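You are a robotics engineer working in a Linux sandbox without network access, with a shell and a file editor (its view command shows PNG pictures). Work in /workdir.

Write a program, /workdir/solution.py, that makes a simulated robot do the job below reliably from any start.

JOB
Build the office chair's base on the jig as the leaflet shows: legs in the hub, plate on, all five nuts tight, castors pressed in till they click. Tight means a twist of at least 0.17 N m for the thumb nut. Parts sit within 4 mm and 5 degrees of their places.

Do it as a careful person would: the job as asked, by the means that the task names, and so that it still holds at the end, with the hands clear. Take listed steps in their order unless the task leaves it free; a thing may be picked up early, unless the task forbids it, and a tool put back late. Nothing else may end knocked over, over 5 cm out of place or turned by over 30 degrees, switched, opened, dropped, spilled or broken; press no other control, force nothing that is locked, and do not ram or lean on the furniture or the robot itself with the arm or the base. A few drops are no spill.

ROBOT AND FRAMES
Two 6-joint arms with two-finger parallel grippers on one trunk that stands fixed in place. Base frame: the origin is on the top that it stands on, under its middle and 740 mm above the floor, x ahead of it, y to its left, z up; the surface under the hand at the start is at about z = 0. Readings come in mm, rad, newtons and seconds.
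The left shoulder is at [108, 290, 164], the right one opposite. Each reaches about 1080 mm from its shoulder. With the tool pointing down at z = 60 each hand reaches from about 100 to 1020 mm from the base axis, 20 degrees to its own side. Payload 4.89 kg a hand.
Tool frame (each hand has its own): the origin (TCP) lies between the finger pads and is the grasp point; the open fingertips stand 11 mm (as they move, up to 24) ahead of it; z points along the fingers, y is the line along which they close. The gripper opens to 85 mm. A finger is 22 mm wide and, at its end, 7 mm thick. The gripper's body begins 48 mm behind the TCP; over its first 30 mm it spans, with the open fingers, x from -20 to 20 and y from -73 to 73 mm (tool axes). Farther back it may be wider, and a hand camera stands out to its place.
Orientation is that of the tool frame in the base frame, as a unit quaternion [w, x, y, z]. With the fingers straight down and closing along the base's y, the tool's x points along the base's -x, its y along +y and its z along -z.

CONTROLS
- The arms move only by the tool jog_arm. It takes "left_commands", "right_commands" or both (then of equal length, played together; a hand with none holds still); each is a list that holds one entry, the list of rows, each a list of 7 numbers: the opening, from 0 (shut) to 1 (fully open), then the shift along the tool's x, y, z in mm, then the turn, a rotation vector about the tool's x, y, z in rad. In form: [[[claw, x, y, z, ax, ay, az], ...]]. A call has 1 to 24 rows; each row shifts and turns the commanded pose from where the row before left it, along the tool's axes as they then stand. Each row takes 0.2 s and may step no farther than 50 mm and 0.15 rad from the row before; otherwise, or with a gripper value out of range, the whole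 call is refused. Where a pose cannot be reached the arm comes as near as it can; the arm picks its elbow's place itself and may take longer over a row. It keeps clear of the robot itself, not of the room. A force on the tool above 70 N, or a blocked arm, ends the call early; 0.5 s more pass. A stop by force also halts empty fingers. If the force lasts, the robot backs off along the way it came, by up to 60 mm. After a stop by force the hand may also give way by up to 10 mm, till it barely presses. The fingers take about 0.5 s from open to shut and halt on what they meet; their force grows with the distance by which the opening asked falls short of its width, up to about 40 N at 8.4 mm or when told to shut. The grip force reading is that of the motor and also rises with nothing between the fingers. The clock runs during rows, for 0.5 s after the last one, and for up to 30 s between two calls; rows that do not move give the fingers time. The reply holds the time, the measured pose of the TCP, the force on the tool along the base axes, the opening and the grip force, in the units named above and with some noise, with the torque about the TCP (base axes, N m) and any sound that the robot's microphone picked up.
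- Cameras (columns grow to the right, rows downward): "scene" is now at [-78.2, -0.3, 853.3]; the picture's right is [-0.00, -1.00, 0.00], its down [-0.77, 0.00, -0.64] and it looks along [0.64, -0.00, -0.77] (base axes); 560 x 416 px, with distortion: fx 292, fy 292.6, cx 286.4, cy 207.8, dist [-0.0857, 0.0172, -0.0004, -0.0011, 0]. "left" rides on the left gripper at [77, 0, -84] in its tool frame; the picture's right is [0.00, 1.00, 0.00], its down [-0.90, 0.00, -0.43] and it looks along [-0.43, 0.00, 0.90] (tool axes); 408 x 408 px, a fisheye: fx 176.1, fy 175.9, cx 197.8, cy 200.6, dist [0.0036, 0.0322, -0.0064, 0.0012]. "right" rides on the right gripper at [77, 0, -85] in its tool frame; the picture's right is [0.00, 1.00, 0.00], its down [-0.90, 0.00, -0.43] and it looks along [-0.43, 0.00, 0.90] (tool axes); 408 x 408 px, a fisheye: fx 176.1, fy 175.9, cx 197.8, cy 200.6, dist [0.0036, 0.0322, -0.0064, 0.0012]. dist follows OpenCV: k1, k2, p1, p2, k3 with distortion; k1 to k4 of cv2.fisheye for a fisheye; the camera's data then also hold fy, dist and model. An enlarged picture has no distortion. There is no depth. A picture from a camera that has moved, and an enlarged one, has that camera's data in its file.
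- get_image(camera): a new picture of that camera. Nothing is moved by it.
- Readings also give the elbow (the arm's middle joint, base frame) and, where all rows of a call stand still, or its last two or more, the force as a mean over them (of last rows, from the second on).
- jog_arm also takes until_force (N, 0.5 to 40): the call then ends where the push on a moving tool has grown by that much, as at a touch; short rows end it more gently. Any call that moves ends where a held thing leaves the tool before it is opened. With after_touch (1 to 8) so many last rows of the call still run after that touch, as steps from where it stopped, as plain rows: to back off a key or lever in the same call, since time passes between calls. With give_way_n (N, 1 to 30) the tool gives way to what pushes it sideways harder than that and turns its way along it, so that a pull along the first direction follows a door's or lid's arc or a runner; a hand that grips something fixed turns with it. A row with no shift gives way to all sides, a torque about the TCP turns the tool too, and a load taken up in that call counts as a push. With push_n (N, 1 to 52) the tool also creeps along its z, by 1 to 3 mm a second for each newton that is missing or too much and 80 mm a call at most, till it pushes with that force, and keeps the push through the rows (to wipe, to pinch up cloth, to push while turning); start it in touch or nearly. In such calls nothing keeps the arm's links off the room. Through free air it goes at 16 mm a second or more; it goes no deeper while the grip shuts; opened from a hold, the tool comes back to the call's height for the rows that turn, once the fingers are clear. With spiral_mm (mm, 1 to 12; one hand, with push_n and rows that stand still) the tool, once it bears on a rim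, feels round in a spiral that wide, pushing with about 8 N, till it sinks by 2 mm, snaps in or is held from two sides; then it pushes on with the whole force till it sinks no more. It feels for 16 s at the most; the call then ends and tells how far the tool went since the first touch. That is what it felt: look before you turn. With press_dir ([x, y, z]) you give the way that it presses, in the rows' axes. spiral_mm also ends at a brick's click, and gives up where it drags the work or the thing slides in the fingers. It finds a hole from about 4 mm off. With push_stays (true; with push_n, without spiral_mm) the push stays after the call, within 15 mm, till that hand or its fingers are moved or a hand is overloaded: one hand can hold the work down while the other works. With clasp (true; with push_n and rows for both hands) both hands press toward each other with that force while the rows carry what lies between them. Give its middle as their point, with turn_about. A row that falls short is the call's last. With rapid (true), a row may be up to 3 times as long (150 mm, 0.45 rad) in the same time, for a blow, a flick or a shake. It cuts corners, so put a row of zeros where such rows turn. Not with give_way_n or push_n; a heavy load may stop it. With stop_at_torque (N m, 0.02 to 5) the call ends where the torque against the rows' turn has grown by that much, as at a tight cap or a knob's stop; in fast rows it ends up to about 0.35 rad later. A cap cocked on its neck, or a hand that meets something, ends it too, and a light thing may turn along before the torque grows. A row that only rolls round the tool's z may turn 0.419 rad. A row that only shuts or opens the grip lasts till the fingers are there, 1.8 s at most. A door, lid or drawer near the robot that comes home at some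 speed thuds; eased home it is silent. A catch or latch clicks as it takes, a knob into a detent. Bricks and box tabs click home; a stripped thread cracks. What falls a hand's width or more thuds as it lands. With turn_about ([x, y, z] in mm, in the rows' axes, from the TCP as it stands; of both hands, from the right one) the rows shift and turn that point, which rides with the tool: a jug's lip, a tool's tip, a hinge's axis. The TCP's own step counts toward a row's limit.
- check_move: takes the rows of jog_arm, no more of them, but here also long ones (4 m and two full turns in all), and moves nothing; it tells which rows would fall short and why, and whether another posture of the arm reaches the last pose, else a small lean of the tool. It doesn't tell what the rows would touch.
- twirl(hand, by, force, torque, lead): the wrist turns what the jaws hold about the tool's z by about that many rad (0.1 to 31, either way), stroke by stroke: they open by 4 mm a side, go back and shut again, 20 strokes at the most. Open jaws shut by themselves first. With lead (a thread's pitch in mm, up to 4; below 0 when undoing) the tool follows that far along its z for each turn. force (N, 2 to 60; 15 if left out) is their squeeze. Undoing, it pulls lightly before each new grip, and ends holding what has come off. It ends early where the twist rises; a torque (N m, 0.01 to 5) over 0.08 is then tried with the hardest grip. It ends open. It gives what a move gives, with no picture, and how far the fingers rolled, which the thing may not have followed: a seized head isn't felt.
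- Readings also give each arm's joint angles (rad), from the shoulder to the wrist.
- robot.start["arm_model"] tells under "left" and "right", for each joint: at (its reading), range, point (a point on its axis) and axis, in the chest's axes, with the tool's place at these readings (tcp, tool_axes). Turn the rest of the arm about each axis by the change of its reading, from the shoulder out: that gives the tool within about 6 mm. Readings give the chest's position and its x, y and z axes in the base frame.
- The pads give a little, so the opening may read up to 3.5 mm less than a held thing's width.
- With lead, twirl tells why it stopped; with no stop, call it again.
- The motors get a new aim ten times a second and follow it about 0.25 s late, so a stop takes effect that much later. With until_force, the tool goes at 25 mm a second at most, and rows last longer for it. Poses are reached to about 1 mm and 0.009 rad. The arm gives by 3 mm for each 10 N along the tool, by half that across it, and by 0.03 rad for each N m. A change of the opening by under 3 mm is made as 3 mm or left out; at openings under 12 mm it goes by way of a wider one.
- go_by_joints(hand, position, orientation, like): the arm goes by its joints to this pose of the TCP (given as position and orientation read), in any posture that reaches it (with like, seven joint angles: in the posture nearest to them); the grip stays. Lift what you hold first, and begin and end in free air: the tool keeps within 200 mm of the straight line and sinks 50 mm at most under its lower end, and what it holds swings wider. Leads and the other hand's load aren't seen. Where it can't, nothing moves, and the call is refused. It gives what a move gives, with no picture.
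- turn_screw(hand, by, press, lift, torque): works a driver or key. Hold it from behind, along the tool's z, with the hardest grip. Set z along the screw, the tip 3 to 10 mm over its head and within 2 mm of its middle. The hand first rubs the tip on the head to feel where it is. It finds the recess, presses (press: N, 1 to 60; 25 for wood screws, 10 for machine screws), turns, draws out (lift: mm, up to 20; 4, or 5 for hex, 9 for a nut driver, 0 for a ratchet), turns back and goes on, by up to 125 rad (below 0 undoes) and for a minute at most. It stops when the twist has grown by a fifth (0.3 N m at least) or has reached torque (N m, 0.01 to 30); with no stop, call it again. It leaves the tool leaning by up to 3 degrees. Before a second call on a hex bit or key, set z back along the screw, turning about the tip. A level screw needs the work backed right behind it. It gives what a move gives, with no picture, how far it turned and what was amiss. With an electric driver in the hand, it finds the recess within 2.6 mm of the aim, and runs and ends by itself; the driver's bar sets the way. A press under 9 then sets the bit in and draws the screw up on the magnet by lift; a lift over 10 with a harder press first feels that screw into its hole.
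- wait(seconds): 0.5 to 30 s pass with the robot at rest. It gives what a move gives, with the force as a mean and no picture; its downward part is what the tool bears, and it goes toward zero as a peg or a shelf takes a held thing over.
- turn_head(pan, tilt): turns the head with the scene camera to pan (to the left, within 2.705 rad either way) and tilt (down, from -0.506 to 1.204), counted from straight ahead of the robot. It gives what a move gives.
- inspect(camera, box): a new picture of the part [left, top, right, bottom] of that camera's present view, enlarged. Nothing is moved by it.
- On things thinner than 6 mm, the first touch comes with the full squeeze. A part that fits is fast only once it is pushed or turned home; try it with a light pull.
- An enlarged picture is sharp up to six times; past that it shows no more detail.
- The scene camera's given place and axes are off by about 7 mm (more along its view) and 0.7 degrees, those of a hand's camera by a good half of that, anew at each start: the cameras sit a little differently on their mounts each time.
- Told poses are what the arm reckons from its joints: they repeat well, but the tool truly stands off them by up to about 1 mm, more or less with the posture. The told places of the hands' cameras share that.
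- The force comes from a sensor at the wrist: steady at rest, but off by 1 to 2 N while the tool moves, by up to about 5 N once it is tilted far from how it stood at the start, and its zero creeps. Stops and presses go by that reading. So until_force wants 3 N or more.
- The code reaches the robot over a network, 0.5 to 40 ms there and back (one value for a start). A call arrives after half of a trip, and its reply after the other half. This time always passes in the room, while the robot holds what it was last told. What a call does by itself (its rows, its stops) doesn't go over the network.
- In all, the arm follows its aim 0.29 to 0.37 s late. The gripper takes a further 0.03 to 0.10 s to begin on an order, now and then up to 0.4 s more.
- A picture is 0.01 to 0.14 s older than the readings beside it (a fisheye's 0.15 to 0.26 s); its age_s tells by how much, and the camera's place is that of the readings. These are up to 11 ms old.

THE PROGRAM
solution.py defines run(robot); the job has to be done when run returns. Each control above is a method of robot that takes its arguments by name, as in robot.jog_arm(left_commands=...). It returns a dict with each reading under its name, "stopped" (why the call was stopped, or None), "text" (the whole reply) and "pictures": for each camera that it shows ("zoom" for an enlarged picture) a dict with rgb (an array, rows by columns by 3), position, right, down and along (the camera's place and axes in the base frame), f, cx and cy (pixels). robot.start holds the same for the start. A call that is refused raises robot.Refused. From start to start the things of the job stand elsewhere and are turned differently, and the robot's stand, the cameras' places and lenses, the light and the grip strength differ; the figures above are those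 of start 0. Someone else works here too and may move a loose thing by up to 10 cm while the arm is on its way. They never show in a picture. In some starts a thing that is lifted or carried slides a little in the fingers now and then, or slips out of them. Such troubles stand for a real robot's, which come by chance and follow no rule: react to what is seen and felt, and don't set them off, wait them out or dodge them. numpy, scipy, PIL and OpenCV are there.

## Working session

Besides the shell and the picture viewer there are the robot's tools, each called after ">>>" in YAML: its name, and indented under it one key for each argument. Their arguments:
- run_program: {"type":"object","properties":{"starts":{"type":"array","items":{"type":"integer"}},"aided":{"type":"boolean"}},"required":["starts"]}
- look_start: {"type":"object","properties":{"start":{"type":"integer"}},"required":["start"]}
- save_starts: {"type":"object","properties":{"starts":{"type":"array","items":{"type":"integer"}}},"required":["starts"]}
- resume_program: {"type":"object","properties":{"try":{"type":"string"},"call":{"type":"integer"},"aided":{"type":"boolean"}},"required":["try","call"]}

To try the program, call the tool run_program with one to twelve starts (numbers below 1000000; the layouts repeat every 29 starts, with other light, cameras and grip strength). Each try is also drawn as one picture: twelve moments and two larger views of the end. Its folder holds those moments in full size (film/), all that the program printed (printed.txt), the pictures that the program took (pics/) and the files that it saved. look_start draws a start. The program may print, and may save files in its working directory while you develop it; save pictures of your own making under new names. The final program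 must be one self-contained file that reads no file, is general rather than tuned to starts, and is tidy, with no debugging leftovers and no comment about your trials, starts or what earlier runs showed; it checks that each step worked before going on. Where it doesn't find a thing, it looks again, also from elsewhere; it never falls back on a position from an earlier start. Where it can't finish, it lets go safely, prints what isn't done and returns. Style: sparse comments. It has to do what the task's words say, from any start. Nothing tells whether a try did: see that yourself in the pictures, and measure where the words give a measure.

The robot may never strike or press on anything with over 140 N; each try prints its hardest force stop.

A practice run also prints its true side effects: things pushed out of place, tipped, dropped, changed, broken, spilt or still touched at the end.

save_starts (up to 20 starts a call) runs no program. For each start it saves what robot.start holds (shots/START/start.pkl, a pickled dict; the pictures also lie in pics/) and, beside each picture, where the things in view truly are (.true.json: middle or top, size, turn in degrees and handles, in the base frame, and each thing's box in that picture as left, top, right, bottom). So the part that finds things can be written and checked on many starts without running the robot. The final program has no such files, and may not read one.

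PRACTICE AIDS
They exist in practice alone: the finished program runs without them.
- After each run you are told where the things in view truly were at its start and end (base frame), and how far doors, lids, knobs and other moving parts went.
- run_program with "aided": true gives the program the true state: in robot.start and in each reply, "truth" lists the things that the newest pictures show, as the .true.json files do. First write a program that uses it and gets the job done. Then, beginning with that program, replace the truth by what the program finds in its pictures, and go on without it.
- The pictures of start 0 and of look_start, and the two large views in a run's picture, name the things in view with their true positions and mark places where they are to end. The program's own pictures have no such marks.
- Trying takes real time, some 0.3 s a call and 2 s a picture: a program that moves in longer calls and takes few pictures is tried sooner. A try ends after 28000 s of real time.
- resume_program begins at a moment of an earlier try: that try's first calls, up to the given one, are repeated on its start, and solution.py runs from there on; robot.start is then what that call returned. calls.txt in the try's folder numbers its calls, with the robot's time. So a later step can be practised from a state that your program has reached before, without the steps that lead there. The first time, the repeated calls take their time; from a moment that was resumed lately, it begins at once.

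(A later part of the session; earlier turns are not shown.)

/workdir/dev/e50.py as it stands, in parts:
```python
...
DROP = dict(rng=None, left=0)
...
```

View /workdir/pics/m.png

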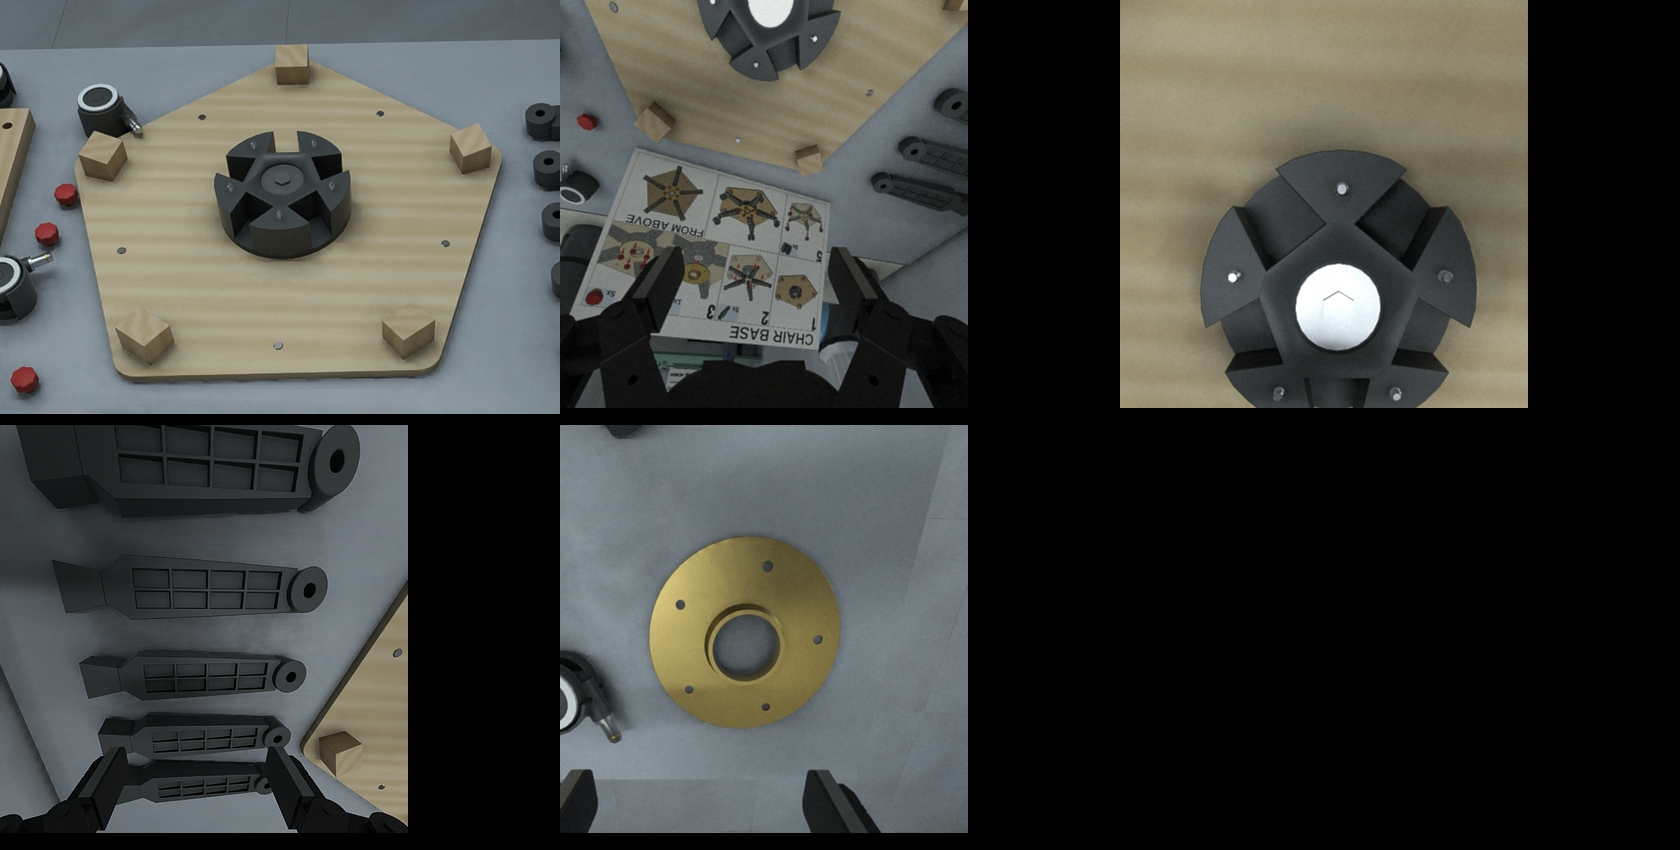

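>>> run_program:
  starts: [29,30,31,33,34,36,38,40,41,42,45,46]
  aided: true

```text
start 29: the program ran to its end; ended at 2210 s after 746 calls; force stops 0; side effects: none; picture: runs/048_start29/film.png
truly, at the start (base frame, mm): base leg middle [790.0, -306.0, 17.0], turned 90.0 degrees; base leg middle [710.0, -306.0, 17.0], turned 90.0 degrees; base leg middle [630.0, -306.0, 17.0], turned 90.0 degrees; base leg middle [550.0, -306.0, 17.0], turned 90.0 degrees; base leg middle [470.0, -306.0, 17.0], turned 90.0 degrees; clamp plate middle [833.0, 612.0, 9.0], turned 4.0 degrees; twin-wheel castor middle [876.0, 476.0, 24.0], turned -68.0 degrees; thumb nut middle [632.0, 356.0, 11.0], turned -167.0 degrees; twin-wheel castor middle [308.0, 387.0, 24.0], turned -107.0 degrees; thumb nut middle [466.0, 577.0, 11.0], turned -141.0 degrees; twin-wheel castor middle [802.0, 313.0, 24.0], turned 127.0 degrees; thumb nut middle [502.0, 526.0, 11.0], turned -102.0 degrees; twin-wheel castor middle [681.0, 544.0, 24.0], turned -8.0 degrees; thumb nut middle [691.0, 346.0, 11.0], turned 41.0 degrees; twin-wheel castor middle [557.0, 368.0, 24.0], turned -153.0 degrees; thumb nut middle [446.0, 341.0, 11.0], turned -142.0 degrees
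truly, at the end (base frame, mm): base leg middle [540.0, 4.0, 51.0], turned -144.0 degrees; base leg middle [540.0, 185.0, 51.0], turned 144.0 degrees; base leg middle [713.0, -53.0, 51.0], turned -72.0 degrees; base leg middle [713.0, 241.0, 51.0], turned 72.0 degrees; base leg middle [819.0, 94.0, 51.0], turned 0.0 degrees; clamp plate middle [664.0, 94.0, 70.0], turned -54.0 degrees; twin-wheel castor middle [750.0, -165.0, 102.0], turned -72.0 degrees; thumb nut middle [647.0, 149.0, 75.0], turned 101.0 degrees; twin-wheel castor middle [445.0, -65.0, 102.0], turned -144.0 degrees; thumb nut middle [608.0, 95.0, 75.0], turned 101.0 degrees; twin-wheel castor middle [749.0, 354.0, 102.0], turned 72.0 degrees; thumb nut middle [711.0, 129.0, 75.0], turned 82.0 degrees; twin-wheel castor middle [937.0, 94.0, 102.0], turned 0.0 degrees; thumb nut middle [647.0, 41.0, 75.0], turned -50.0 degrees; twin-wheel castor middle [444.0, 254.0, 102.0], turned 145.0 degrees; thumb nut middle [711.0, 62.0, 75.0], turned -55.0 degrees
DROP clamp plate #201 at [798.5 585.3 222.6]
clamp plate: dropped on purpose
DROP thumb nut #340 at [645.9 148.8 150.5]
thumb nut 4: dropped on purpose
DROP castor #458 at [842.7 373.5 183. ]
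castor 2: dropped on purpose
DROP castor #550 at [545.4 334.5 207.7]
castor 4: dropped on purpose
castor 4: the left arm was stopped: stopped in row 8 (left hand): the held thing left the tool; the commanded pose is now the measured one
DROP castor #678 at [575.8 584.1 184.2]
castor 5: dropped on purpose
The base is built.

start 30: the program ran to its end; ended at 8644 s after 2377 calls; force stops 0; side effects: none; picture: runs/048_start30/film.png
truly, at the start (base frame, mm): base leg middle [740.0, -456.0, 17.0], turned 90.0 degrees; base leg middle [660.0, -456.0, 17.0], turned 90.0 degrees; base leg middle [580.0, -456.0, 17.0], turned 90.0 degrees; base leg middle [500.0, -456.0, 17.0], turned 90.0 degrees; base leg middle [420.0, -456.0, 17.0], turned 90.0 degrees; clamp plate middle [784.0, 434.0, 9.0], turned 79.0 degrees; twin-wheel castor middle [807.0, 288.0, 24.0], turned -36.0 degrees; thumb nut middle [577.0, 382.0, 11.0], turned 62.0 degrees; twin-wheel castor middle [590.0, 219.0, 24.0], turned -27.0 degrees; thumb nut middle [376.0, 455.0, 11.0], turned 68.0 degrees; twin-wheel castor middle [790.0, 124.0, 24.0], turned 171.0 degrees; thumb nut middle [557.0, 243.0, 11.0], turned 21.0 degrees; twin-wheel castor middle [413.0, 159.0, 24.0], turned -135.0 degrees; thumb nut middle [515.0, 224.0, 11.0], turned 42.0 degrees; twin-wheel castor middle [466.0, 342.0, 24.0], turned -129.0 degrees; thumb nut middle [612.0, 473.0, 11.0], turned -64.0 degrees
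truly, at the end (base frame, mm): base leg middle [769.0, -54.0, 51.0], turned 1.0 degrees; base leg middle [489.0, -146.0, 51.0], turned -144.0 degrees; base leg middle [490.0, 36.0, 51.0], turned 144.0 degrees; base leg middle [663.0, 92.0, 51.0], turned 72.0 degrees; base leg middle [497.0, -252.0, 33.0], turned 47.0 degrees; clamp plate middle [784.0, 434.0, 9.0], turned 79.0 degrees; twin-wheel castor middle [807.0, 288.0, 24.0], turned -36.0 degrees; thumb nut middle [577.0, 382.0, 11.0], turned 62.0 degrees; twin-wheel castor middle [590.0, 219.0, 24.0], turned -27.0 degrees; thumb nut middle [376.0, 455.0, 11.0], turned 68.0 degrees; twin-wheel castor middle [790.0, 124.0, 24.0], turned 171.0 degrees; thumb nut middle [557.0, 243.0, 11.0], turned 21.0 degrees; twin-wheel castor middle [413.0, 159.0, 24.0], turned -135.0 degrees; thumb nut middle [515.0, 224.0, 11.0], turned 42.0 degrees; twin-wheel castor middle [466.0, 342.0, 24.0], turned -129.0 degrees; thumb nut middle [612.0, 473.0, 11.0], turned -64.0 degrees
DROP leg #99 at [ 540.3 -210.1  149.2]
leg 1: dropped on purpose
leg 5: no leg could be brought to its seat
leg 5: no leg could be brought to its seat
leg 5: a leg is missing
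leg 5: a leg is missing
leg 5: a leg is missing
leg 5: a leg is missing
leg 5: no leg could be brought to its seat
leg 5: a leg is missing
leg 5: a leg is missing
leg 5: a leg is missing
leg 5: no leg could be brought to its seat
leg 5: no leg could be brought to its seat
Not done: leg 5, clamp plate, thumb nut 1, thumb nut 2, thumb nut 3, thumb nut 4, thumb nut 5, castor 1, castor 2, castor 3, castor 4, castor 5

start 31: the program ran to its end; ended at 2283 s after 743 calls; force stops 0; side effects: none; picture: runs/048_start31/film.png
truly, at the start (base frame, mm): base leg middle [740.0, -356.0, 17.0], turned 90.0 degrees; base leg middle [660.0, -356.0, 17.0], turned 90.0 degrees; base leg middle [580.0, -356.0, 17.0], turned 90.0 degrees; base leg middle [500.0, -356.0, 17.0], turned 90.0 degrees; base leg middle [420.0, -356.0, 17.0], turned 90.0 degrees; clamp plate middle [752.0, 520.0, 9.0], turned -90.0 degrees; twin-wheel castor middle [829.0, 226.0, 24.0], turned 91.0 degrees; thumb nut middle [358.0, 335.0, 11.0], turned 17.0 degrees; twin-wheel castor middle [455.0, 252.0, 24.0], turned -99.0 degrees; thumb nut middle [604.0, 460.0, 11.0], turned -121.0 degrees; twin-wheel castor middle [589.0, 282.0, 24.0], turned -135.0 degrees; thumb nut middle [591.0, 538.0, 11.0], turned 74.0 degrees; twin-wheel castor middle [591.0, 634.0, 24.0], turned 2.0 degrees; thumb nut middle [365.0, 260.0, 11.0], turned -81.0 degrees; twin-wheel castor middle [461.0, 495.0, 24.0], turned -125.0 degrees; thumb nut middle [417.0, 313.0, 11.0], turned -89.0 degrees
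truly, at the end (base frame, mm): base leg middle [491.0, -46.0, 51.0], turned -144.0 degrees; base leg middle [664.0, 191.0, 51.0], turned 71.0 degrees; base leg middle [662.0, -102.0, 51.0], turned -72.0 degrees; base leg middle [491.0, 137.0, 51.0], turned 143.0 degrees; base leg middle [770.0, 44.0, 51.0], turned 0.0 degrees; clamp plate middle [615.0, 44.0, 71.0], turned -126.0 degrees; twin-wheel castor middle [395.0, -116.0, 102.0], turned -144.0 degrees; thumb nut middle [558.0, 45.0, 76.0], turned 143.0 degrees; twin-wheel castor middle [396.0, 207.0, 102.0], turned 144.0 degrees; thumb nut middle [661.0, 11.0, 76.0], turned -22.0 degrees; twin-wheel castor middle [888.0, 43.0, 102.0], turned 0.0 degrees; thumb nut middle [597.0, -9.0, 76.0], turned -18.0 degrees; twin-wheel castor middle [698.0, -214.0, 102.0], turned -72.0 degrees; thumb nut middle [597.0, 99.0, 76.0], turned 29.0 degrees; twin-wheel castor middle [701.0, 303.0, 102.0], turned 72.0 degrees; thumb nut middle [661.0, 78.0, 76.0], turned -175.0 degrees
leg 4: the right arm was stopped: stopped in row 16 (right hand): the held thing left the tool; the commanded pose is now the measured one
leg 5: the leg is no longer where it was
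leg 5: the fingers did not close well on the leg
DROP thumb nut #301 at [363.  328.8 175.2]
thumb nut 2: dropped on purpose
DROP thumb nut #383 at [600.6 214.8 150.3]
thumb nut 4: dropped on purpose
DROP castor #434 at [608.2 326.9 112.3]
thumb nut 5: dropped on purpose
DROP castor #603 at [494.3 471.8 188.9]
castor 3: dropped on purpose
The base is built.

start 33: the program ran to its end; ended at 12370 s after 4830 calls; force stops 0; side effects: cb castor1 on the floor; picture: runs/048_start33/film.png
truly, at the start (base frame, mm): base leg middle [840.0, -406.0, 17.0], turned 90.0 degrees; base leg middle [760.0, -406.0, 17.0], turned 90.0 degrees; base leg middle [680.0, -406.0, 17.0], turned 90.0 degrees; base leg middle [600.0, -406.0, 17.0], turned 90.0 degrees; base leg middle [520.0, -406.0, 17.0], turned 90.0 degrees; clamp plate middle [898.0, 506.0, 9.0], turned 75.0 degrees; twin-wheel castor middle [924.0, 172.0, 24.0], turned 83.0 degrees; thumb nut middle [677.0, 390.0, 11.0], turned 164.0 degrees; twin-wheel castor middle [742.0, 469.0, 24.0], turned 103.0 degrees; thumb nut middle [569.0, 274.0, 11.0], turned 95.0 degrees; twin-wheel castor middle [815.0, 290.0, 24.0], turned 48.0 degrees; thumb nut middle [512.0, 185.0, 11.0], turned -160.0 degrees; twin-wheel castor middle [350.0, 299.0, 24.0], turned -127.0 degrees; thumb nut middle [961.0, 274.0, 11.0], turned -106.0 degrees; twin-wheel castor middle [463.0, 457.0, 24.0], turned 4.0 degrees; thumb nut middle [616.0, 209.0, 11.0], turned -125.0 degrees
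truly, at the end (base frame, mm): base leg middle [590.0, 85.0, 51.0], turned 144.0 degrees; base leg middle [869.0, -7.0, 51.0], turned -1.0 degrees; base leg middle [591.0, -96.0, 51.0], turned -144.0 degrees; base leg middle [763.0, -151.0, 51.0], turned -72.0 degrees; base leg middle [763.0, 142.0, 51.0], turned 72.0 degrees; clamp plate middle [715.0, -6.0, 71.0], turned 18.0 degrees; twin-wheel castor middle [799.0, -264.0, 102.0], turned -72.0 degrees; thumb nut middle [697.0, -59.0, 76.0], turned 26.0 degrees; thumb nut middle [761.0, 28.0, 76.0], turned 9.0 degrees; twin-wheel castor middle [800.0, 254.0, 102.0], turned 72.0 degrees; thumb nut middle [658.0, -5.0, 76.0], turned 48.0 degrees; twin-wheel castor middle [496.0, -166.0, 102.0], turned -143.0 degrees; thumb nut middle [761.0, -39.0, 76.0], turned 9.0 degrees; twin-wheel castor middle [987.0, -12.0, 102.0], turned -12.0 degrees; thumb nut middle [697.0, 49.0, 76.0], turned -12.0 degrees; leaflet middle [357.0, -5.0, 133.0], turned 93.0 degrees
DROP leg #99 at [712.   81.8 264.9]
leg 1: dropped on purpose
DROP leg #162 at [811.  -22.4 204.4]
leg 3: dropped on purpose
leg 3: the right arm was stopped: stopped in row 9 (right hand): the held thing left the tool; the commanded pose is now the measured one
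DROP leg #318 at [ 648.5 -424.8  154.8]
leg 5: dropped on purpose
leg 5: the leg is caught
leg 5: the leg is caught
DROP thumb nut #482 at [677.5 391.8 133.2]
thumb nut 2: dropped on purpose
DROP thumb nut #534 at [762.6 -38.9 149.4]
thumb nut 3: dropped on purpose
DROP castor #687 at [983.1  29.7 211.5]
castor 1: dropped on purpose
DROP castor #864 at [580.5 447.   93. ]
castor 2: dropped on purpose
DROP castor #1129 at [ 491.9 -150.5  186.8]
castor 4: dropped on purpose
castor 5: no castor could be brought to its seat
castor 5: a castor is missing
castor 5: a castor is missing
castor 5: no castor could be brought to its seat
castor 5: a castor is missing
castor 5: no castor could be brought to its seat
castor 5: a castor is missing
castor 5: a castor is missing
castor 5: a castor is missing
castor 5: a castor is missing
castor 5: a castor is missing
castor 5: no castor could be brought to its seat
Not done: castor 5

start 34: the program ran to its end; ended at 2625 s after 812 calls; force stops 0; side effects: none; picture: runs/048_start34/film.png
truly, at the start (base frame, mm): base leg middle [790.0, -456.0, 17.0], turned 90.0 degrees; base leg middle [710.0, -456.0, 17.0], turned 90.0 degrees; base leg middle [630.0, -456.0, 17.0], turned 90.0 degrees; base leg middle [550.0, -456.0, 17.0], turned 90.0 degrees; base leg middle [470.0, -456.0, 17.0], turned 90.0 degrees; clamp plate middle [840.0, 441.0, 9.0], turned 81.0 degrees; twin-wheel castor middle [885.0, 120.0, 24.0], turned 106.0 degrees; thumb nut middle [878.0, 227.0, 11.0], turned 12.0 degrees; twin-wheel castor middle [668.0, 227.0, 24.0], turned 96.0 degrees; thumb nut middle [478.0, 373.0, 11.0], turned -9.0 degrees; twin-wheel castor middle [333.0, 333.0, 24.0], turned 157.0 degrees; thumb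 nut middle [434.0, 129.0, 11.0], turned -89.0 degrees; twin-wheel castor middle [385.0, 212.0, 24.0], turned 129.0 degrees; thumb nut middle [519.0, 222.0, 11.0], turned 151.0 degrees; twin-wheel castor middle [682.0, 527.0, 24.0], turned -90.0 degrees; thumb nut middle [545.0, 347.0, 11.0], turned -129.0 degrees
truly, at the end (base frame, mm): base leg middle [713.0, -202.0, 51.0], turned -72.0 degrees; base leg middle [539.0, 34.0, 51.0], turned 145.0 degrees; base leg middle [541.0, -146.0, 51.0], turned -144.0 degrees; base leg middle [820.0, -56.0, 51.0], turned 0.0 degrees; base leg middle [712.0, 91.0, 51.0], turned 72.0 degrees; clamp plate middle [666.0, -55.0, 71.0], turned 18.0 degrees; twin-wheel castor middle [443.0, 102.0, 102.0], turned 144.0 degrees; thumb nut middle [647.0, -1.0, 76.0], turned 58.0 degrees; twin-wheel castor middle [748.0, 204.0, 102.0], turned 72.0 degrees; thumb nut middle [711.0, -22.0, 76.0], turned 132.0 degrees; twin-wheel castor middle [938.0, -57.0, 102.0], turned -1.0 degrees; thumb nut middle [711.0, -89.0, 76.0], turned 45.0 degrees; twin-wheel castor middle [750.0, -314.0, 102.0], turned -72.0 degrees; thumb nut middle [608.0, -55.0, 76.0], turned 14.0 degrees; twin-wheel castor middle [446.0, -216.0, 102.0], turned -144.0 degrees; thumb nut middle [647.0, -109.0, 76.0], turned 170.0 degrees
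DROP leg #101 at [ 569.4 -443.1  173.4]
leg 1: dropped on purpose
DROP leg #139 at [599.2 -64.5 174.7]
leg 2: dropped on purpose
DROP leg #177 at [778.7 -56.4 167.3]
leg 3: dropped on purpose
DROP leg #238 at [ 710.8 -184.2  165.7]
leg 5: dropped on purpose
DROP clamp plate #277 at [701.2  40.6 167.7]
clamp plate: dropped on purpose
DROP thumb nut #345 at [530.6 198.3 150.9]
thumb nut 2: dropped on purpose
DROP thumb nut #416 at [711.5 -89.1 151. ]
thumb nut 3: dropped on purpose
thumb nut 3: the thumb nut stuck above the plate
DROP thumb nut #514 at [640.5 -52.5 176.5]
thumb nut 5: dropped on purpose
DROP castor #763 at [498.3 100.6 267.7]
castor 5: dropped on purpose
The base is built.

start 36: the program ran to its end; ended at 2841 s after 970 calls; force stops 0; side effects: none; picture: runs/048_start36/film.png
truly, at the start (base frame, mm): base leg middle [890.0, -406.0, 17.0], turned 90.0 degrees; base leg middle [810.0, -406.0, 17.0], turned 90.0 degrees; base leg middle [730.0, -406.0, 17.0], turned 90.0 degrees; base leg middle [650.0, -406.0, 17.0], turned 90.0 degrees; base leg middle [570.0, -406.0, 17.0], turned 90.0 degrees; clamp plate middle [950.0, 518.0, 9.0], turned 160.0 degrees; twin-wheel castor middle [933.0, 181.0, 24.0], turned 60.0 degrees; thumb nut middle [616.0, 438.0, 11.0], turned 172.0 degrees; twin-wheel castor middle [953.0, 283.0, 24.0], turned -155.0 degrees; thumb nut middle [438.0, 293.0, 11.0], turned -120.0 degrees; twin-wheel castor middle [641.0, 209.0, 24.0], turned -164.0 degrees; thumb nut middle [979.0, 379.0, 11.0], turned 106.0 degrees; twin-wheel castor middle [710.0, 463.0, 24.0], turned -148.0 degrees; thumb nut middle [494.0, 471.0, 11.0], turned 153.0 degrees; twin-wheel castor middle [724.0, 583.0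, 24.0], turned 126.0 degrees; thumb nut middle [715.0, 258.0, 11.0], turned 135.0 degrees
truly, at the end (base frame, mm): base leg middle [812.0, -152.0, 51.0], turned -72.0 degrees; base leg middle [919.0, -5.0, 51.0], turned 0.0 degrees; base leg middle [640.0, -96.0, 51.0], turned -144.0 degrees; base leg middle [641.0, 86.0, 51.0], turned 144.0 degrees; base leg middle [812.0, 142.0, 51.0], turned 72.0 degrees; clamp plate middle [765.0, -5.0, 71.0], turned 162.0 degrees; twin-wheel castor middle [848.0, 254.0, 102.0], turned 72.0 degrees; thumb nut middle [708.0, -5.0, 76.0], turned -171.0 degrees; twin-wheel castor middle [848.0, -264.0, 102.0], turned -72.0 degrees; thumb nut middle [747.0, 49.0, 76.0], turned -83.0 degrees; twin-wheel castor middle [1037.0, -5.0, 102.0], turned 0.0 degrees; thumb nut middle [747.0, -59.0, 76.0], turned 127.0 degrees; twin-wheel castor middle [545.0, -165.0, 102.0], turned -144.0 degrees; thumb nut middle [811.0, -39.0, 76.0], turned 68.0 degrees; twin-wheel castor middle [545.0, 156.0, 102.0], turned 144.0 degrees; thumb nut middle [811.0, 29.0, 76.0], turned 87.0 degrees
DROP leg #128 at [796.2  99.1 156.5]
leg 1: dropped on purpose
DROP leg #208 at [ 835.2 -319.   173.3]
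leg 2: dropped on purpose
DROP leg #327 at [672.9 -70.1 147.9]
leg 4: dropped on purpose
DROP clamp plate #429 at [936.1 515.4 166.2]
clamp plate: dropped on purpose
DROP thumb nut #466 at [671.6 247.5 143.7]
thumb nut 1: dropped on purpose
DROP thumb nut #620 at [920.  277.1 178.6]
thumb nut 5: dropped on purpose
DROP castor #722 at [627.8 270.5 190.9]
castor 1: dropped on purpose
DROP castor #923 at [737.6 592.6 159.6]
castor 5: dropped on purpose
The base is built.

start 38: the program ran to its end; ended at 8978 s after 3522 calls; force stops 0; side effects: cb castor2 on the floor; picture: runs/048_start38/film.png
truly, at the start (base frame, mm): base leg middle [840.0, -356.0, 17.0], turned 90.0 degrees; base leg middle [760.0, -356.0, 17.0], turned 90.0 degrees; base leg middle [680.0, -356.0, 17.0], turned 90.0 degrees; base leg middle [600.0, -356.0, 17.0], turned 90.0 degrees; base leg middle [520.0, -356.0, 17.0], turned 90.0 degrees; clamp plate middle [805.0, 553.0, 9.0], turned -43.0 degrees; twin-wheel castor middle [776.0, 327.0, 24.0], turned 118.0 degrees; thumb nut middle [477.0, 268.0, 11.0], turned -68.0 degrees; twin-wheel castor middle [533.0, 436.0, 24.0], turned 54.0 degrees; thumb nut middle [631.0, 498.0, 11.0], turned 28.0 degrees; twin-wheel castor middle [850.0, 317.0, 24.0], turned 123.0 degrees; thumb nut middle [649.0, 566.0, 11.0], turned 26.0 degrees; twin-wheel castor middle [409.0, 523.0, 24.0], turned -141.0 degrees; thumb nut middle [437.0, 335.0, 11.0], turned -139.0 degrees; twin-wheel castor middle [628.0, 285.0, 24.0], turned 52.0 degrees; thumb nut middle [717.0, 327.0, 11.0], turned -147.0 degrees
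truly, at the end (base frame, mm): base leg middle [869.0, 44.0, 51.0], turned 0.0 degrees; base leg middle [590.0, -46.0, 51.0], turned -144.0 degrees; base leg middle [762.0, -102.0, 51.0], turned -72.0 degrees; base leg middle [590.0, 135.0, 51.0], turned 144.0 degrees; base leg middle [763.0, 192.0, 51.0], turned 72.0 degrees; clamp plate middle [715.0, 45.0, 71.0], turned 90.0 degrees; twin-wheel castor middle [799.0, -214.0, 102.0], turned -72.0 degrees; thumb nut middle [761.0, 11.0, 76.0], turned -112.0 degrees; twin-wheel castor middle [494.0, -115.0, 102.0], turned -144.0 degrees; thumb nut middle [697.0, -9.0, 76.0], turned 100.0 degrees; thumb nut middle [658.0, 45.0, 75.0], turned 93.0 degrees; twin-wheel castor middle [987.0, 43.0, 102.0], turned -1.0 degrees; thumb nut middle [697.0, 99.0, 76.0], turned 69.0 degrees; twin-wheel castor middle [799.0, 304.0, 102.0], turned 72.0 degrees; thumb nut middle [761.0, 79.0, 76.0], turned 101.0 degrees; leaflet middle [383.0, 14.0, 133.0], turned 97.0 degrees
DROP clamp plate #274 at [784.4 434.6 168.1]
clamp plate: dropped on purpose
thumb nut 4: the thumb nut is no longer where it was
DROP thumb nut #424 at [697.2  99.2 156. ]
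thumb nut 4: dropped on purpose
thumb nut 5: a thumb nut is missing
thumb nut 5: a thumb nut is missing
DROP castor #707 at [ 804.5 -108.4  209.4]
castor 2: dropped on purpose
DROP castor #889 at [636.8 276.  181.8]
castor 3: dropped on purpose
castor 5: a castor is missing
castor 5: a castor is missing
castor 5: a castor is missing
castor 5: a castor is missing
castor 5: a castor is missing
castor 5: a castor is missing
castor 5: no castor could be brought to its seat
castor 5: a castor is missing
castor 5: a castor is missing
castor 5: a castor is missing
castor 5: no castor could be brought to its seat
castor 5: a castor is missing
Not done: castor 5

start 40: the program ran to its end; ended at 2352 s after 790 calls; force stops 0; side effects: none; picture: runs/048_start40/film.png
truly, at the start (base frame, mm): base leg middle [790.0, -356.0, 17.0], turned 90.0 degrees; base leg middle [710.0, -356.0, 17.0], turned 90.0 degrees; base leg middle [630.0, -356.0, 17.0], turned 90.0 degrees; base leg middle [550.0, -356.0, 17.0], turned 90.0 degrees; base leg middle [470.0, -356.0, 17.0], turned 90.0 degrees; clamp plate middle [817.0, 573.0, 9.0], turned -168.0 degrees; twin-wheel castor middle [583.0, 315.0, 24.0], turned 30.0 degrees; thumb nut middle [380.0, 547.0, 11.0], turned -165.0 degrees; twin-wheel castor middle [658.0, 468.0, 24.0], turned -171.0 degrees; thumb nut middle [536.0, 467.0, 11.0], turned -109.0 degrees; twin-wheel castor middle [886.0, 317.0, 24.0], turned 83.0 degrees; thumb nut middle [521.0, 547.0, 11.0], turned 151.0 degrees; twin-wheel castor middle [475.0, 254.0, 24.0], turned -158.0 degrees; thumb nut middle [676.0, 319.0, 11.0], turned -122.0 degrees; twin-wheel castor middle [475.0, 361.0, 41.0], turned 132.0 degrees; thumb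 nut middle [648.0, 554.0, 11.0], turned -52.0 degrees
truly, at the end (base frame, mm): base leg middle [541.0, -46.0, 51.0], turned -144.0 degrees; base leg middle [714.0, 192.0, 51.0], turned 72.0 degrees; base leg middle [714.0, -102.0, 51.0], turned -72.0 degrees; base leg middle [539.0, 137.0, 51.0], turned 144.0 degrees; base leg middle [820.0, 45.0, 51.0], turned 0.0 degrees; clamp plate middle [665.0, 45.0, 71.0], turned 162.0 degrees; twin-wheel castor middle [751.0, 304.0, 102.0], turned 72.0 degrees; thumb nut middle [711.0, 79.0, 76.0], turned 94.0 degrees; twin-wheel castor middle [751.0, -214.0, 102.0], turned -72.0 degrees; thumb nut middle [608.0, 45.0, 76.0], turned 104.0 degrees; twin-wheel castor middle [446.0, -117.0, 102.0], turned -144.0 degrees; thumb nut middle [711.0, 11.0, 75.0], turned -148.0 degrees; twin-wheel castor middle [938.0, 45.0, 102.0], turned 0.0 degrees; thumb nut middle [647.0, -9.0, 76.0], turned -178.0 degrees; twin-wheel castor middle [444.0, 206.0, 102.0], turned 143.0 degrees; thumb nut middle [647.0, 99.0, 76.0], turned -122.0 degrees
DROP leg #157 at [ 629.2 -396.3  173. ]
leg 4: dropped on purpose
DROP leg #202 at [ 628.6 -389.5  172.6]
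leg 5: dropped on purpose
DROP thumb nut #297 at [618.2  75.3 174. ]
thumb nut 2: dropped on purpose
DROP thumb nut #352 at [562.3 444.9 174.3]
thumb nut 3: dropped on purpose
DROP castor #513 at [837.5 107.4 189.4]
castor 1: dropped on purpose
The base is built.

start 41: the program ran to its end; ended at 6823 s after 2713 calls; force stops 0; side effects: cb castor4 on the floor; picture: runs/048_start41/film.png
truly, at the start (base frame, mm): base leg middle [840.0, -506.0, 17.0], turned 90.0 degrees; base leg middle [760.0, -506.0, 17.0], turned 90.0 degrees; base leg middle [680.0, -506.0, 17.0], turned 90.0 degrees; base leg middle [600.0, -506.0, 17.0], turned 90.0 degrees; base leg middle [520.0, -506.0, 17.0], turned 90.0 degrees; clamp plate middle [840.0, 465.0, 9.0], turned -77.0 degrees; twin-wheel castor middle [556.0, 168.0, 24.0], turned 148.0 degrees; thumb nut middle [911.0, 242.0, 11.0], turned -84.0 degrees; twin-wheel castor middle [918.0, 325.0, 24.0], turned 39.0 degrees; thumb nut middle [490.0, 379.0, 11.0], turned -62.0 degrees; twin-wheel castor middle [930.0, 46.0, 24.0], turned 156.0 degrees; thumb nut middle [666.0, 298.0, 11.0], turned -60.0 degrees; twin-wheel castor middle [746.0, 160.0, 24.0], turned -54.0 degrees; thumb nut middle [429.0, 140.0, 11.0], turned -55.0 degrees; twin-wheel castor middle [376.0, 251.0, 24.0], turned 72.0 degrees; thumb nut middle [620.0, 380.0, 11.0], turned -73.0 degrees
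truly, at the end (base frame, mm): base leg middle [764.0, 41.0, 51.0], turned 71.0 degrees; base leg middle [763.0, -251.0, 51.0], turned -72.0 degrees; base leg middle [589.0, -196.0, 51.0], turned -144.0 degrees; base leg middle [869.0, -105.0, 51.0], turned 0.0 degrees; base leg middle [591.0, -14.0, 51.0], turned 144.0 degrees; clamp plate middle [715.0, -106.0, 71.0], turned -126.0 degrees; twin-wheel castor middle [800.0, -364.0, 102.0], turned -72.0 degrees; thumb nut middle [761.0, -72.0, 76.0], turned -56.0 degrees; twin-wheel castor middle [496.0, 56.0, 102.0], turned 144.0 degrees; thumb nut middle [697.0, -159.0, 76.0], turned 81.0 degrees; twin-wheel castor middle [987.0, -105.0, 102.0], turned 0.0 degrees; thumb nut middle [761.0, -139.0, 76.0], turned -23.0 degrees; twin-wheel castor middle [802.0, 153.0, 102.0], turned 71.0 degrees; thumb nut middle [697.0, -51.0, 76.0], turned -65.0 degrees; twin-wheel castor middle [2135.0, -570.0, -712.0], turned -97.0 degrees; thumb nut middle [658.0, -105.0, 76.0], turned -91.0 degrees
DROP leg #117 at [ 691.5 -491.3  173. ]
leg 1: dropped on purpose
DROP leg #178 at [ 614.7 -524.1  173.5]
leg 3: dropped on purpose
DROP clamp plate #259 at [746.2  37.1 167.6]
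clamp plate: dropped on purpose
DROP thumb nut #390 at [714.   14.9 153.1]
thumb nut 1: dropped on purpose
DROP thumb nut #477 at [501.8  92.5 180.8]
thumb nut 3: dropped on purpose
thumb nut 4: the left hand has lost its load
DROP thumb nut #620 at [646.  142.4 119.4]
thumb nut 5: dropped on purpose
DROP castor #736 at [892.2 -38.5 184.1]
castor 1: dropped on purpose
DROP castor #894 at [862.1 324.6 115.8]
castor 2: dropped on purpose
DROP castor #1135 at [834.6 303.8 326.5]
castor 4: dropped on purpose
castor 4: a castor is missing
castor 4: a castor is missing
castor 4: the castor has rolled between the fingers
castor 4: a castor is missing
castor 4: a castor is missing
castor 4: a castor is missing
castor 4: a castor is missing
castor 4: a castor is missing
castor 4: a castor is missing
castor 4: a castor is missing
castor 4: a castor is missing
castor 4: a castor is missing
castor 4: a castor is missing
castor 4: a castor is missing
castor 4: a castor is missing
Not done: castor 4

start 42: the program ran to its end; ended at 2853 s after 985 calls; force stops 0; side effects: none; picture: runs/048_start42/film.png
truly, at the start (base frame, mm): base leg middle [740.0, -506.0, 17.0], turned 90.0 degrees; base leg middle [660.0, -506.0, 17.0], turned 90.0 degrees; base leg middle [580.0, -506.0, 17.0], turned 90.0 degrees; base leg middle [500.0, -506.0, 17.0], turned 90.0 degrees; base leg middle [420.0, -506.0, 17.0], turned 90.0 degrees; clamp plate middle [750.0, 401.0, 9.0], turned -171.0 degrees; twin-wheel castor middle [625.0, 164.0, 24.0], turned 67.0 degrees; thumb nut middle [847.0, 238.0, 11.0], turned 9.0 degrees; twin-wheel castor middle [759.0, 133.0, 24.0], turned 23.0 degrees; thumb nut middle [588.0, 391.0, 11.0], turned 121.0 degrees; twin-wheel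 castor middle [262.0, 342.0, 24.0], turned -136.0 degrees; thumb nut middle [312.0, 183.0, 11.0], turned 48.0 degrees; twin-wheel castor middle [458.0, 92.0, 24.0], turned -144.0 degrees; thumb nut middle [377.0, 166.0, 11.0], turned -57.0 degrees; twin-wheel castor middle [449.0, 404.0, 24.0], turned -4.0 degrees; thumb nut middle [449.0, 281.0, 11.0], turned 124.0 degrees
truly, at the end (base frame, mm): base leg middle [663.0, -251.0, 51.0], turned -72.0 degrees; base leg middle [770.0, -105.0, 51.0], turned 0.0 degrees; base leg middle [490.0, -195.0, 51.0], turned -144.0 degrees; base leg middle [491.0, -14.0, 51.0], turned 144.0 degrees; base leg middle [664.0, 41.0, 51.0], turned 71.0 degrees; clamp plate middle [615.0, -106.0, 71.0], turned -126.0 degrees; twin-wheel castor middle [702.0, 153.0, 102.0], turned 71.0 degrees; thumb nut middle [597.0, -51.0, 76.0], turned -112.0 degrees; twin-wheel castor middle [396.0, 56.0, 102.0], turned 144.0 degrees; thumb nut middle [661.0, -72.0, 76.0], turned -86.0 degrees; twin-wheel castor middle [395.0, -265.0, 102.0], turned -144.0 degrees; thumb nut middle [661.0, -139.0, 76.0], turned -100.0 degrees; twin-wheel castor middle [888.0, -107.0, 102.0], turned -4.0 degrees; thumb nut middle [597.0, -159.0, 76.0], turned -61.0 degrees; twin-wheel castor middle [701.0, -363.0, 102.0], turned -72.0 degrees; thumb nut middle [558.0, -105.0, 76.0], turned 8.0 degrees
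DROP leg #198 at [ 698.9 -465.3  174.5]
leg 4: dropped on purpose
DROP leg #254 at [ 715.6 -552.5  151.6]
leg 5: dropped on purpose
DROP thumb nut #334 at [565.9 372.1 150.4]
thumb nut 1: dropped on purpose
thumb nut 2: the left arm was stopped: stopped in row 5 (left hand): the held thing left the tool; the commanded pose is now the measured one
thumb nut 4: the thumb nut has slid too far in the fingers
DROP thumb nut #501 at [647.1 368.  112.2]
thumb nut 4: dropped on purpose
thumb nut 4: the fingers met something by the thumb nut
castor 1: the left arm was stopped: stopped in row 14 (left hand): the arm was blocked (forearm on something outside); the commanded pose is now the measured one
castor 1: the castor is no longer where it was
DROP castor #748 at [640.9 279.4 180.5]
castor 1: dropped on purpose
The base is built.

start 45: the program ran to its end; ended at 4667 s after 1617 calls; force stops 0; side effects: cb castor0 on the floor; picture: runs/048_start45/film.png
truly, at the start (base frame, mm): base leg middle [790.0, -406.0, 17.0], turned 90.0 degrees; base leg middle [710.0, -406.0, 17.0], turned 90.0 degrees; base leg middle [630.0, -406.0, 17.0], turned 90.0 degrees; base leg middle [550.0, -406.0, 17.0], turned 90.0 degrees; base leg middle [470.0, -406.0, 17.0], turned 90.0 degrees; clamp plate middle [807.0, 505.0, 9.0], turned 47.0 degrees; twin-wheel castor middle [874.0, 126.0, 24.0], turned 61.0 degrees; thumb nut middle [385.0, 570.0, 11.0], turned -63.0 degrees; twin-wheel castor middle [822.0, 420.0, 25.0], turned -19.0 degrees; thumb nut middle [451.0, 411.0, 11.0], turned -5.0 degrees; twin-wheel castor middle [622.0, 421.0, 24.0], turned 88.0 degrees; thumb nut middle [650.0, 517.0, 11.0], turned -124.0 degrees; twin-wheel castor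 middle [592.0, 261.0, 24.0], turned -144.0 degrees; thumb nut middle [345.0, 278.0, 11.0], turned 166.0 degrees; twin-wheel castor middle [458.0, 194.0, 24.0], turned -56.0 degrees; thumb nut middle [523.0, 465.0, 11.0], turned 66.0 degrees
truly, at the end (base frame, mm): base leg middle [540.0, 85.0, 51.0], turned 144.0 degrees; base leg middle [712.0, 141.0, 51.0], turned 72.0 degrees; base leg middle [539.0, -94.0, 51.0], turned -145.0 degrees; base leg middle [712.0, -152.0, 51.0], turned -72.0 degrees; base leg middle [819.0, -6.0, 51.0], turned -1.0 degrees; clamp plate middle [665.0, -6.0, 71.0], turned 18.0 degrees; twin-wheel castor middle [2307.0, 968.0, -712.0], turned -55.0 degrees; thumb nut middle [711.0, -39.0, 76.0], turned -169.0 degrees; twin-wheel castor middle [749.0, -265.0, 102.0], turned -72.0 degrees; thumb nut middle [711.0, 28.0, 76.0], turned -82.0 degrees; twin-wheel castor middle [443.0, -163.0, 102.0], turned -144.0 degrees; thumb nut middle [647.0, 49.0, 76.0], turned -57.0 degrees; twin-wheel castor middle [937.0, -8.0, 102.0], turned 0.0 degrees; thumb nut middle [647.0, -59.0, 76.0], turned 73.0 degrees; twin-wheel castor middle [749.0, 254.0, 102.0], turned 72.0 degrees; thumb nut middle [608.0, -5.0, 76.0], turned 136.0 degrees
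DROP clamp plate #216 at [693.3  94.  167.7]
clamp plate: dropped on purpose
thumb nut 3: the thumb nut is no longer where it was
DROP thumb nut #416 at [500.9 103.5 175.4]
thumb nut 5: dropped on purpose
DROP castor #606 at [867.9 465.2 138.6]
castor 5: dropped on purpose
castor 5: a castor is missing
castor 5: a castor is missing
castor 5: a castor is missing
castor 5: a castor is missing
castor 5: a castor is missing
castor 5: a castor is missing
castor 5: a castor is missing
castor 5: a castor is missing
castor 5: a castor is missing
castor 5: the castor is no longer where it was
castor 5: a castor is missing
Not done: castor 5

start 46: the program ran to its end; ended at 2386 s after 772 calls; force stops 0; side effects: none; picture: runs/048_start46/film.png
truly, at the start (base frame, mm): base leg middle [840.0, -356.0, 17.0], turned 90.0 degrees; base leg middle [760.0, -356.0, 17.0], turned 90.0 degrees; base leg middle [680.0, -356.0, 17.0], turned 90.0 degrees; base leg middle [600.0, -356.0, 17.0], turned 90.0 degrees; base leg middle [520.0, -356.0, 17.0], turned 90.0 degrees; clamp plate middle [873.0, 539.0, 9.0], turned 155.0 degrees; twin-wheel castor middle [897.0, 164.0, 27.0], turned -135.0 degrees; twin-wheel castor middle [916.0, 287.0, 24.0], turned 18.0 degrees; thumb nut middle [666.0, 308.0, 11.0], turned 108.0 degrees; twin-wheel castor middle [606.0, 229.0, 27.0], turned -109.0 degrees; thumb nut middle [924.0, 406.0, 11.0], turned -146.0 degrees; twin-wheel castor middle [580.0, 504.0, 24.0], turned -38.0 degrees; thumb nut middle [686.0, 583.0, 11.0], turned 4.0 degrees; twin-wheel castor middle [830.0, 301.0, 24.0], turned -84.0 degrees; thumb nut middle [538.0, 247.0, 11.0], turned 164.0 degrees; leaflet middle [340.0, -2.0, 133.0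], turned 96.0 degrees
truly, at the end (base frame, mm): base leg middle [590.0, -45.0, 51.0], turned -144.0 degrees; base leg middle [591.0, 136.0, 51.0], turned 144.0 degrees; base leg middle [763.0, -102.0, 51.0], turned -72.0 degrees; base leg middle [870.0, 45.0, 51.0], turned 0.0 degrees; base leg middle [762.0, 191.0, 51.0], turned 72.0 degrees; clamp plate middle [715.0, 44.0, 71.0], turned 90.0 degrees; twin-wheel castor middle [988.0, 45.0, 102.0], turned 0.0 degrees; thumb nut middle [697.0, -9.0, 76.0], turned 167.0 degrees; twin-wheel castor middle [494.0, -114.0, 102.0], turned -144.0 degrees; thumb nut middle [761.0, 78.0, 76.0], turned 9.0 degrees; twin-wheel castor middle [495.0, 205.0, 102.0], turned 144.0 degrees; thumb nut middle [761.0, 11.0, 76.0], turned 56.0 degrees; twin-wheel castor middle [799.0, -214.0, 102.0], turned -72.0 degrees; thumb nut middle [658.0, 45.0, 76.0], turned 18.0 degrees; twin-wheel castor middle [799.0, 304.0, 102.0], turned 72.0 degrees; thumb nut middle [697.0, 99.0, 76.0], turned -36.0 degrees
leg 4: the right arm was stopped: stopped in row 24 (right hand): the held thing left the tool; the commanded pose is now the measured one
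DROP clamp plate #222 at [715.2  45.2 148.3]
clamp plate: dropped on purpose
DROP thumb nut #324 at [760.9  12.  170.2]
thumb nut 3: dropped on purpose
thumb nut 4: the fingers did not close well on the thumb nut
DROP castor #456 at [857.  125.5 194.6]
castor 1: dropped on purpose
castor 4: the left arm was stopped: stopped in row 10 (left hand): the held thing left the tool; the commanded pose is now the measured one
DROP castor #715 at [490.1 190.  184. ]
castor 5: dropped on purpose
The base is built.
```

```bash
cd /workdir/runs; grep -c "^DROP" 048_*/log.txt | tr '\n' ' '; echo; grep -a "^== \(tidy\)" 048_*/log.txt | cut -c1-120; sed -n '/== leg 5/,$p' 048_start30/log.txt | grep -v check_seats | cut -c1-220 | head -20; echo; grep -a -B14 -A3 "forearm on something" 048_start42/log.txt | grep -v check_seats | cut -c1-260
```

```text
048_start29/log.txt:5 048_start30/log.txt:1 048_start31/log.txt:4 048_start33/log.txt:8 048_start34/log.txt:9 048_start36/log.txt:8 048_start38/log.txt:4 048_start40/log.txt:5 048_start41/log.txt:9 048_start42/log.txt:5 048_start45/log.txt:3 048_start46/log.txt:4 
048_start29/log.txt:== tidying up call 728 t=2170.2 real 2389 missing [0, 0, 0, 0]
048_start30/log.txt:== tidying up call 2358 t=8577.2 real 12731 missing [1, 0, 0, 0]
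048_start31/log.txt:== tidying up call 742 t=2280.5 real 2522 missing [0, 0, 0, 0]
048_start33/log.txt:== tidying up call 4813 t=12315.1 real 14785 missing [0, 0, 0, 1]
048_start34/log.txt:== tidying up call 811 t=2619.8 real 2880 missing [0, 0, 0, 0]
048_start36/log.txt:== tidying up call 955 t=2804.5 real 3202 missing [0, 0, 0, 0]
048_start38/log.txt:== tidying up call 3505 t=8924.7 real 11086 missing [0, 0, 0, 1]
048_start40/log.txt:== tidying up call 774 t=2315.8 real 2429 missing [0, 0, 0, 0]
048_start41/log.txt:== tidying up call 2712 t=6813.2 real 9250 missing [0, 0, 0, 1]
048_start42/log.txt:== tidying up call 968 t=2809.7 real 3194 missing [0, 0, 0, 0]
048_start45/log.txt:== tidying up call 1616 t=4638.5 real 6192 missing [0, 0, 0, 1]
048_start46/log.txt:== tidying up call 755 t=2342.3 real 2648 missing [0, 0, 0, 0]
== leg 5 call 251 t=595.5 real 959 missing [1, 0, 0, 0]
  look_at #251 [525.2 -54.4   0. ] 340
    recognise leg [255] -> [ 401.4 -357.8    5. ] ypr [  48.1   -5.  -173.2] 0.48 4 | est-true [ 7.7  7.7 -5.4] yaw 47.0 tilt 40 13.9s
    recognise leg [256] -> [625.4 -66.6  52.4] ypr [-145.4   10.3  -94.9] 0.69 9 | est-true [  5.7   0.4 -25.5] yaw -144.0 tilt 0 19.7s
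    recognise leg [257] -> [ 596.7 -163.1  -18.3] ypr [-134.1   -9.7 -172.3] 0.42 -6 | est-true [ -6.3 -18.7 -16.2] yaw 47.0 tilt 40 2.5s
  look_at #257 [765.2 -54.3   0. ] 340
    recognise leg [261] -> [585.  -91.2 -10.3] ypr [-118.4   -7.   161.1] 0.56 16 | est-true [ 18.   25.1 -15.9] yaw 47.0 tilt 40 6.6s
    recognise leg [262] -> [ 436.1 -347.4   -4.6] ypr [  54.4   -6.3 -177. ] 0.54 14 | est-true [ 28.6  28.6 -11.6] yaw 47.0 tilt 40 17.3s
    recognise leg [263] -> [ 590.  -149.8  -16.6] ypr [-129.6  -11.5  171.9] 0.47 1 | est-true [ -1.5 -14.2  -9.7] yaw 47.0 tilt 40 6.7s
  look_at #263 [525.1 185.6   0. ] 340
  look_at #267 [ 525.3 -294.4    0. ] 340
    recognise leg [272] -> [ 407.2 -371.6    4.5] ypr [  52.9   -8.7 -175.9] 0.51 10 | est-true [2.2 1.  4. ] yaw 47.0 tilt 40 7.4s
    recognise leg [273] -> [ 394.2 -389.7   -8.9] ypr [  51.3   -6.9 -170.2] 0.68 33 | est-true [ -6.2 -19.5 -14.5] yaw 47.0 tilt 40 6.5s
  make_room #273 cost 24.7
    study leg [276, 278] [-1.  -3.2  0.8 -0.   1.5  0.3] 0.32 -52 | est-true [ -7.1 -22.6 -13.7] yaw 47.0 tilt 40
    recognise leg [276, 278] -> [ 430.3 -362.3   -8.2] ypr [  54.9   -8.7 -177.8] 0.42 -14 | est-true [20.8 13.7 -8.8] yaw 47.0 tilt 40 13.8s
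    study leg [276, 278] [-2.  -3.2  1.6  0.8 -0.2  0.6] 0.35 -40 | est-true [ -5.2 -10.7 -12.9] yaw 47.0 tilt 40
    study leg [276, 278] [-2.3 -2.6 -1.1  1.2  1.3 -0.2] 0.40 -22 | est-true [ 3.5 -1.1 -8.6] yaw 47.0 tilt 40
    study leg [276, 278] [0.9 0.4 2.5 4.1 0.5 1.2] 0.35 -41 | est-true [  0.8  -4.1 -12.1] yaw 47.0 tilt 40
    study leg [276, 278] [-0.4  0.8  0.4  3.8 -1.5  0.9] 0.33 -48 | est-true [ 2.5 -3.7 -7.1] yaw 47.0 tilt 40

    fitted castor [705] [0.4 0.4 1.8 0.5 0.1 0.3] 0.35 -22 | est-true [-0.9 -0.3  1.6] yaw 0.0 tilt 12
    fitted castor [705] [ 0.5  0.2  1.1 -0.4 -2.9  0.7] 0.61 32 | est-true [-0.8  1.5  1.1] yaw 0.0 tilt 12
    fitted castor [705] [-0.3  1.2 -1.6  2.6 -0.5  0.4] 0.47 2 | est-true [-1.5 -3.9 -4.9] yaw 0.0 tilt 12
    fitted castor [705] [0.1 1.6 3.6 0.7 1.6 0.6] 0.45 -7 | est-true [-1.3  0.9 -4.7] yaw 0.0 tilt 12
    fitted castor [705] [ 0.6  0.3 -2.6  4.6 -3.2  0.7] 0.76 58 | est-true [-0.7  1.2  1.3] yaw 0.0 tilt 12
    fitted castor [708] [ 0.  -0.4 -0.3  0.2 -0.7 -0.1] 0.74 59 | est-true [-1.4  0.2  0.8] yaw -1.0 tilt 6
    hover leg [708] [-1.1  1.4  0.  -0.   0.   0.3] 0.76 9 | est-true [0.7 0.  1.9] yaw 0.0 tilt 0
    #710 t=2209.8 jog_arm {'until_force': 5} p=[889.7, -97.7, 137.8] F=[1.5, -2.8, 0.7] w=56.4 g=43.4 ['stopped in row 4 (left hand): TOUCH']
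    #711 t=2227.0 jog_arm {'push_n': 10, 'spiral_mm': 4} p=[892.7, -98.2, 131.3] F=[1.3, -2.0, -0.3] w=56.0 g=41.2 ['the left tool went since the first touch: [3.2, -0.6, -6.3]']
    fitted castor [712] [ 0.  -0.7 -0.9  0.2  0.4  1.1] 0.35 -23 | est-true [-2.3 -4.2 -3.5] yaw -4.0 tilt 24
    fitted castor [712] [ 0.5 -0.8 -1.1  0.2 -3.   1.3] 0.72 56 | est-true [-1.5  0.2  0.9] yaw -4.0 tilt 24
    fitted castor [712] [-0.6  0.4  0.3 -0.1  2.5 -1.5] 0.34 -25 | est-true [-2.   2.4  9.2] yaw -4.0 tilt 24
    fitted castor [712] [-0.3  1.7  3.5 -0.4  2.4  0.8] 0.53 9 | est-true [-3.   0.1 -2.1] yaw -4.0 tilt 24
    fitted castor [712] [ 0.1  0.8 -1.4  4.  -1.8  0.4] 0.51 10 | est-true [-1.7 -0.4  3. ] yaw -4.0 tilt 24
    #714 t=2234.4 jog_arm {} p=[911.9, -86.1, 127.6] F=[0.3, -4.3, -1.0] w=56.0 g=41.0 ['the left forearm leant on something, up to 24 N', 'stops so far: 1', 'stopped in row 14 (left hand): the arm was blocked (forearm on something outside)']
castor 1: the left arm was stopped: stopped in row 14 (left hand): the arm was blocked (forearm on something outside); the commanded pose is now the measured one
  lay_down #714 
    #719 t=2249.5 jog_arm {'until_force': 4} p=[645.2, 402.5, 31.9] F=[-0.2, 0.2, 0.1] w=56.0 g=40.8 ['stops so far: 1', 'stopped in row 13 (left hand): TOUCH']
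  look_at #721 [646.3 400.1   0. ] 340
```

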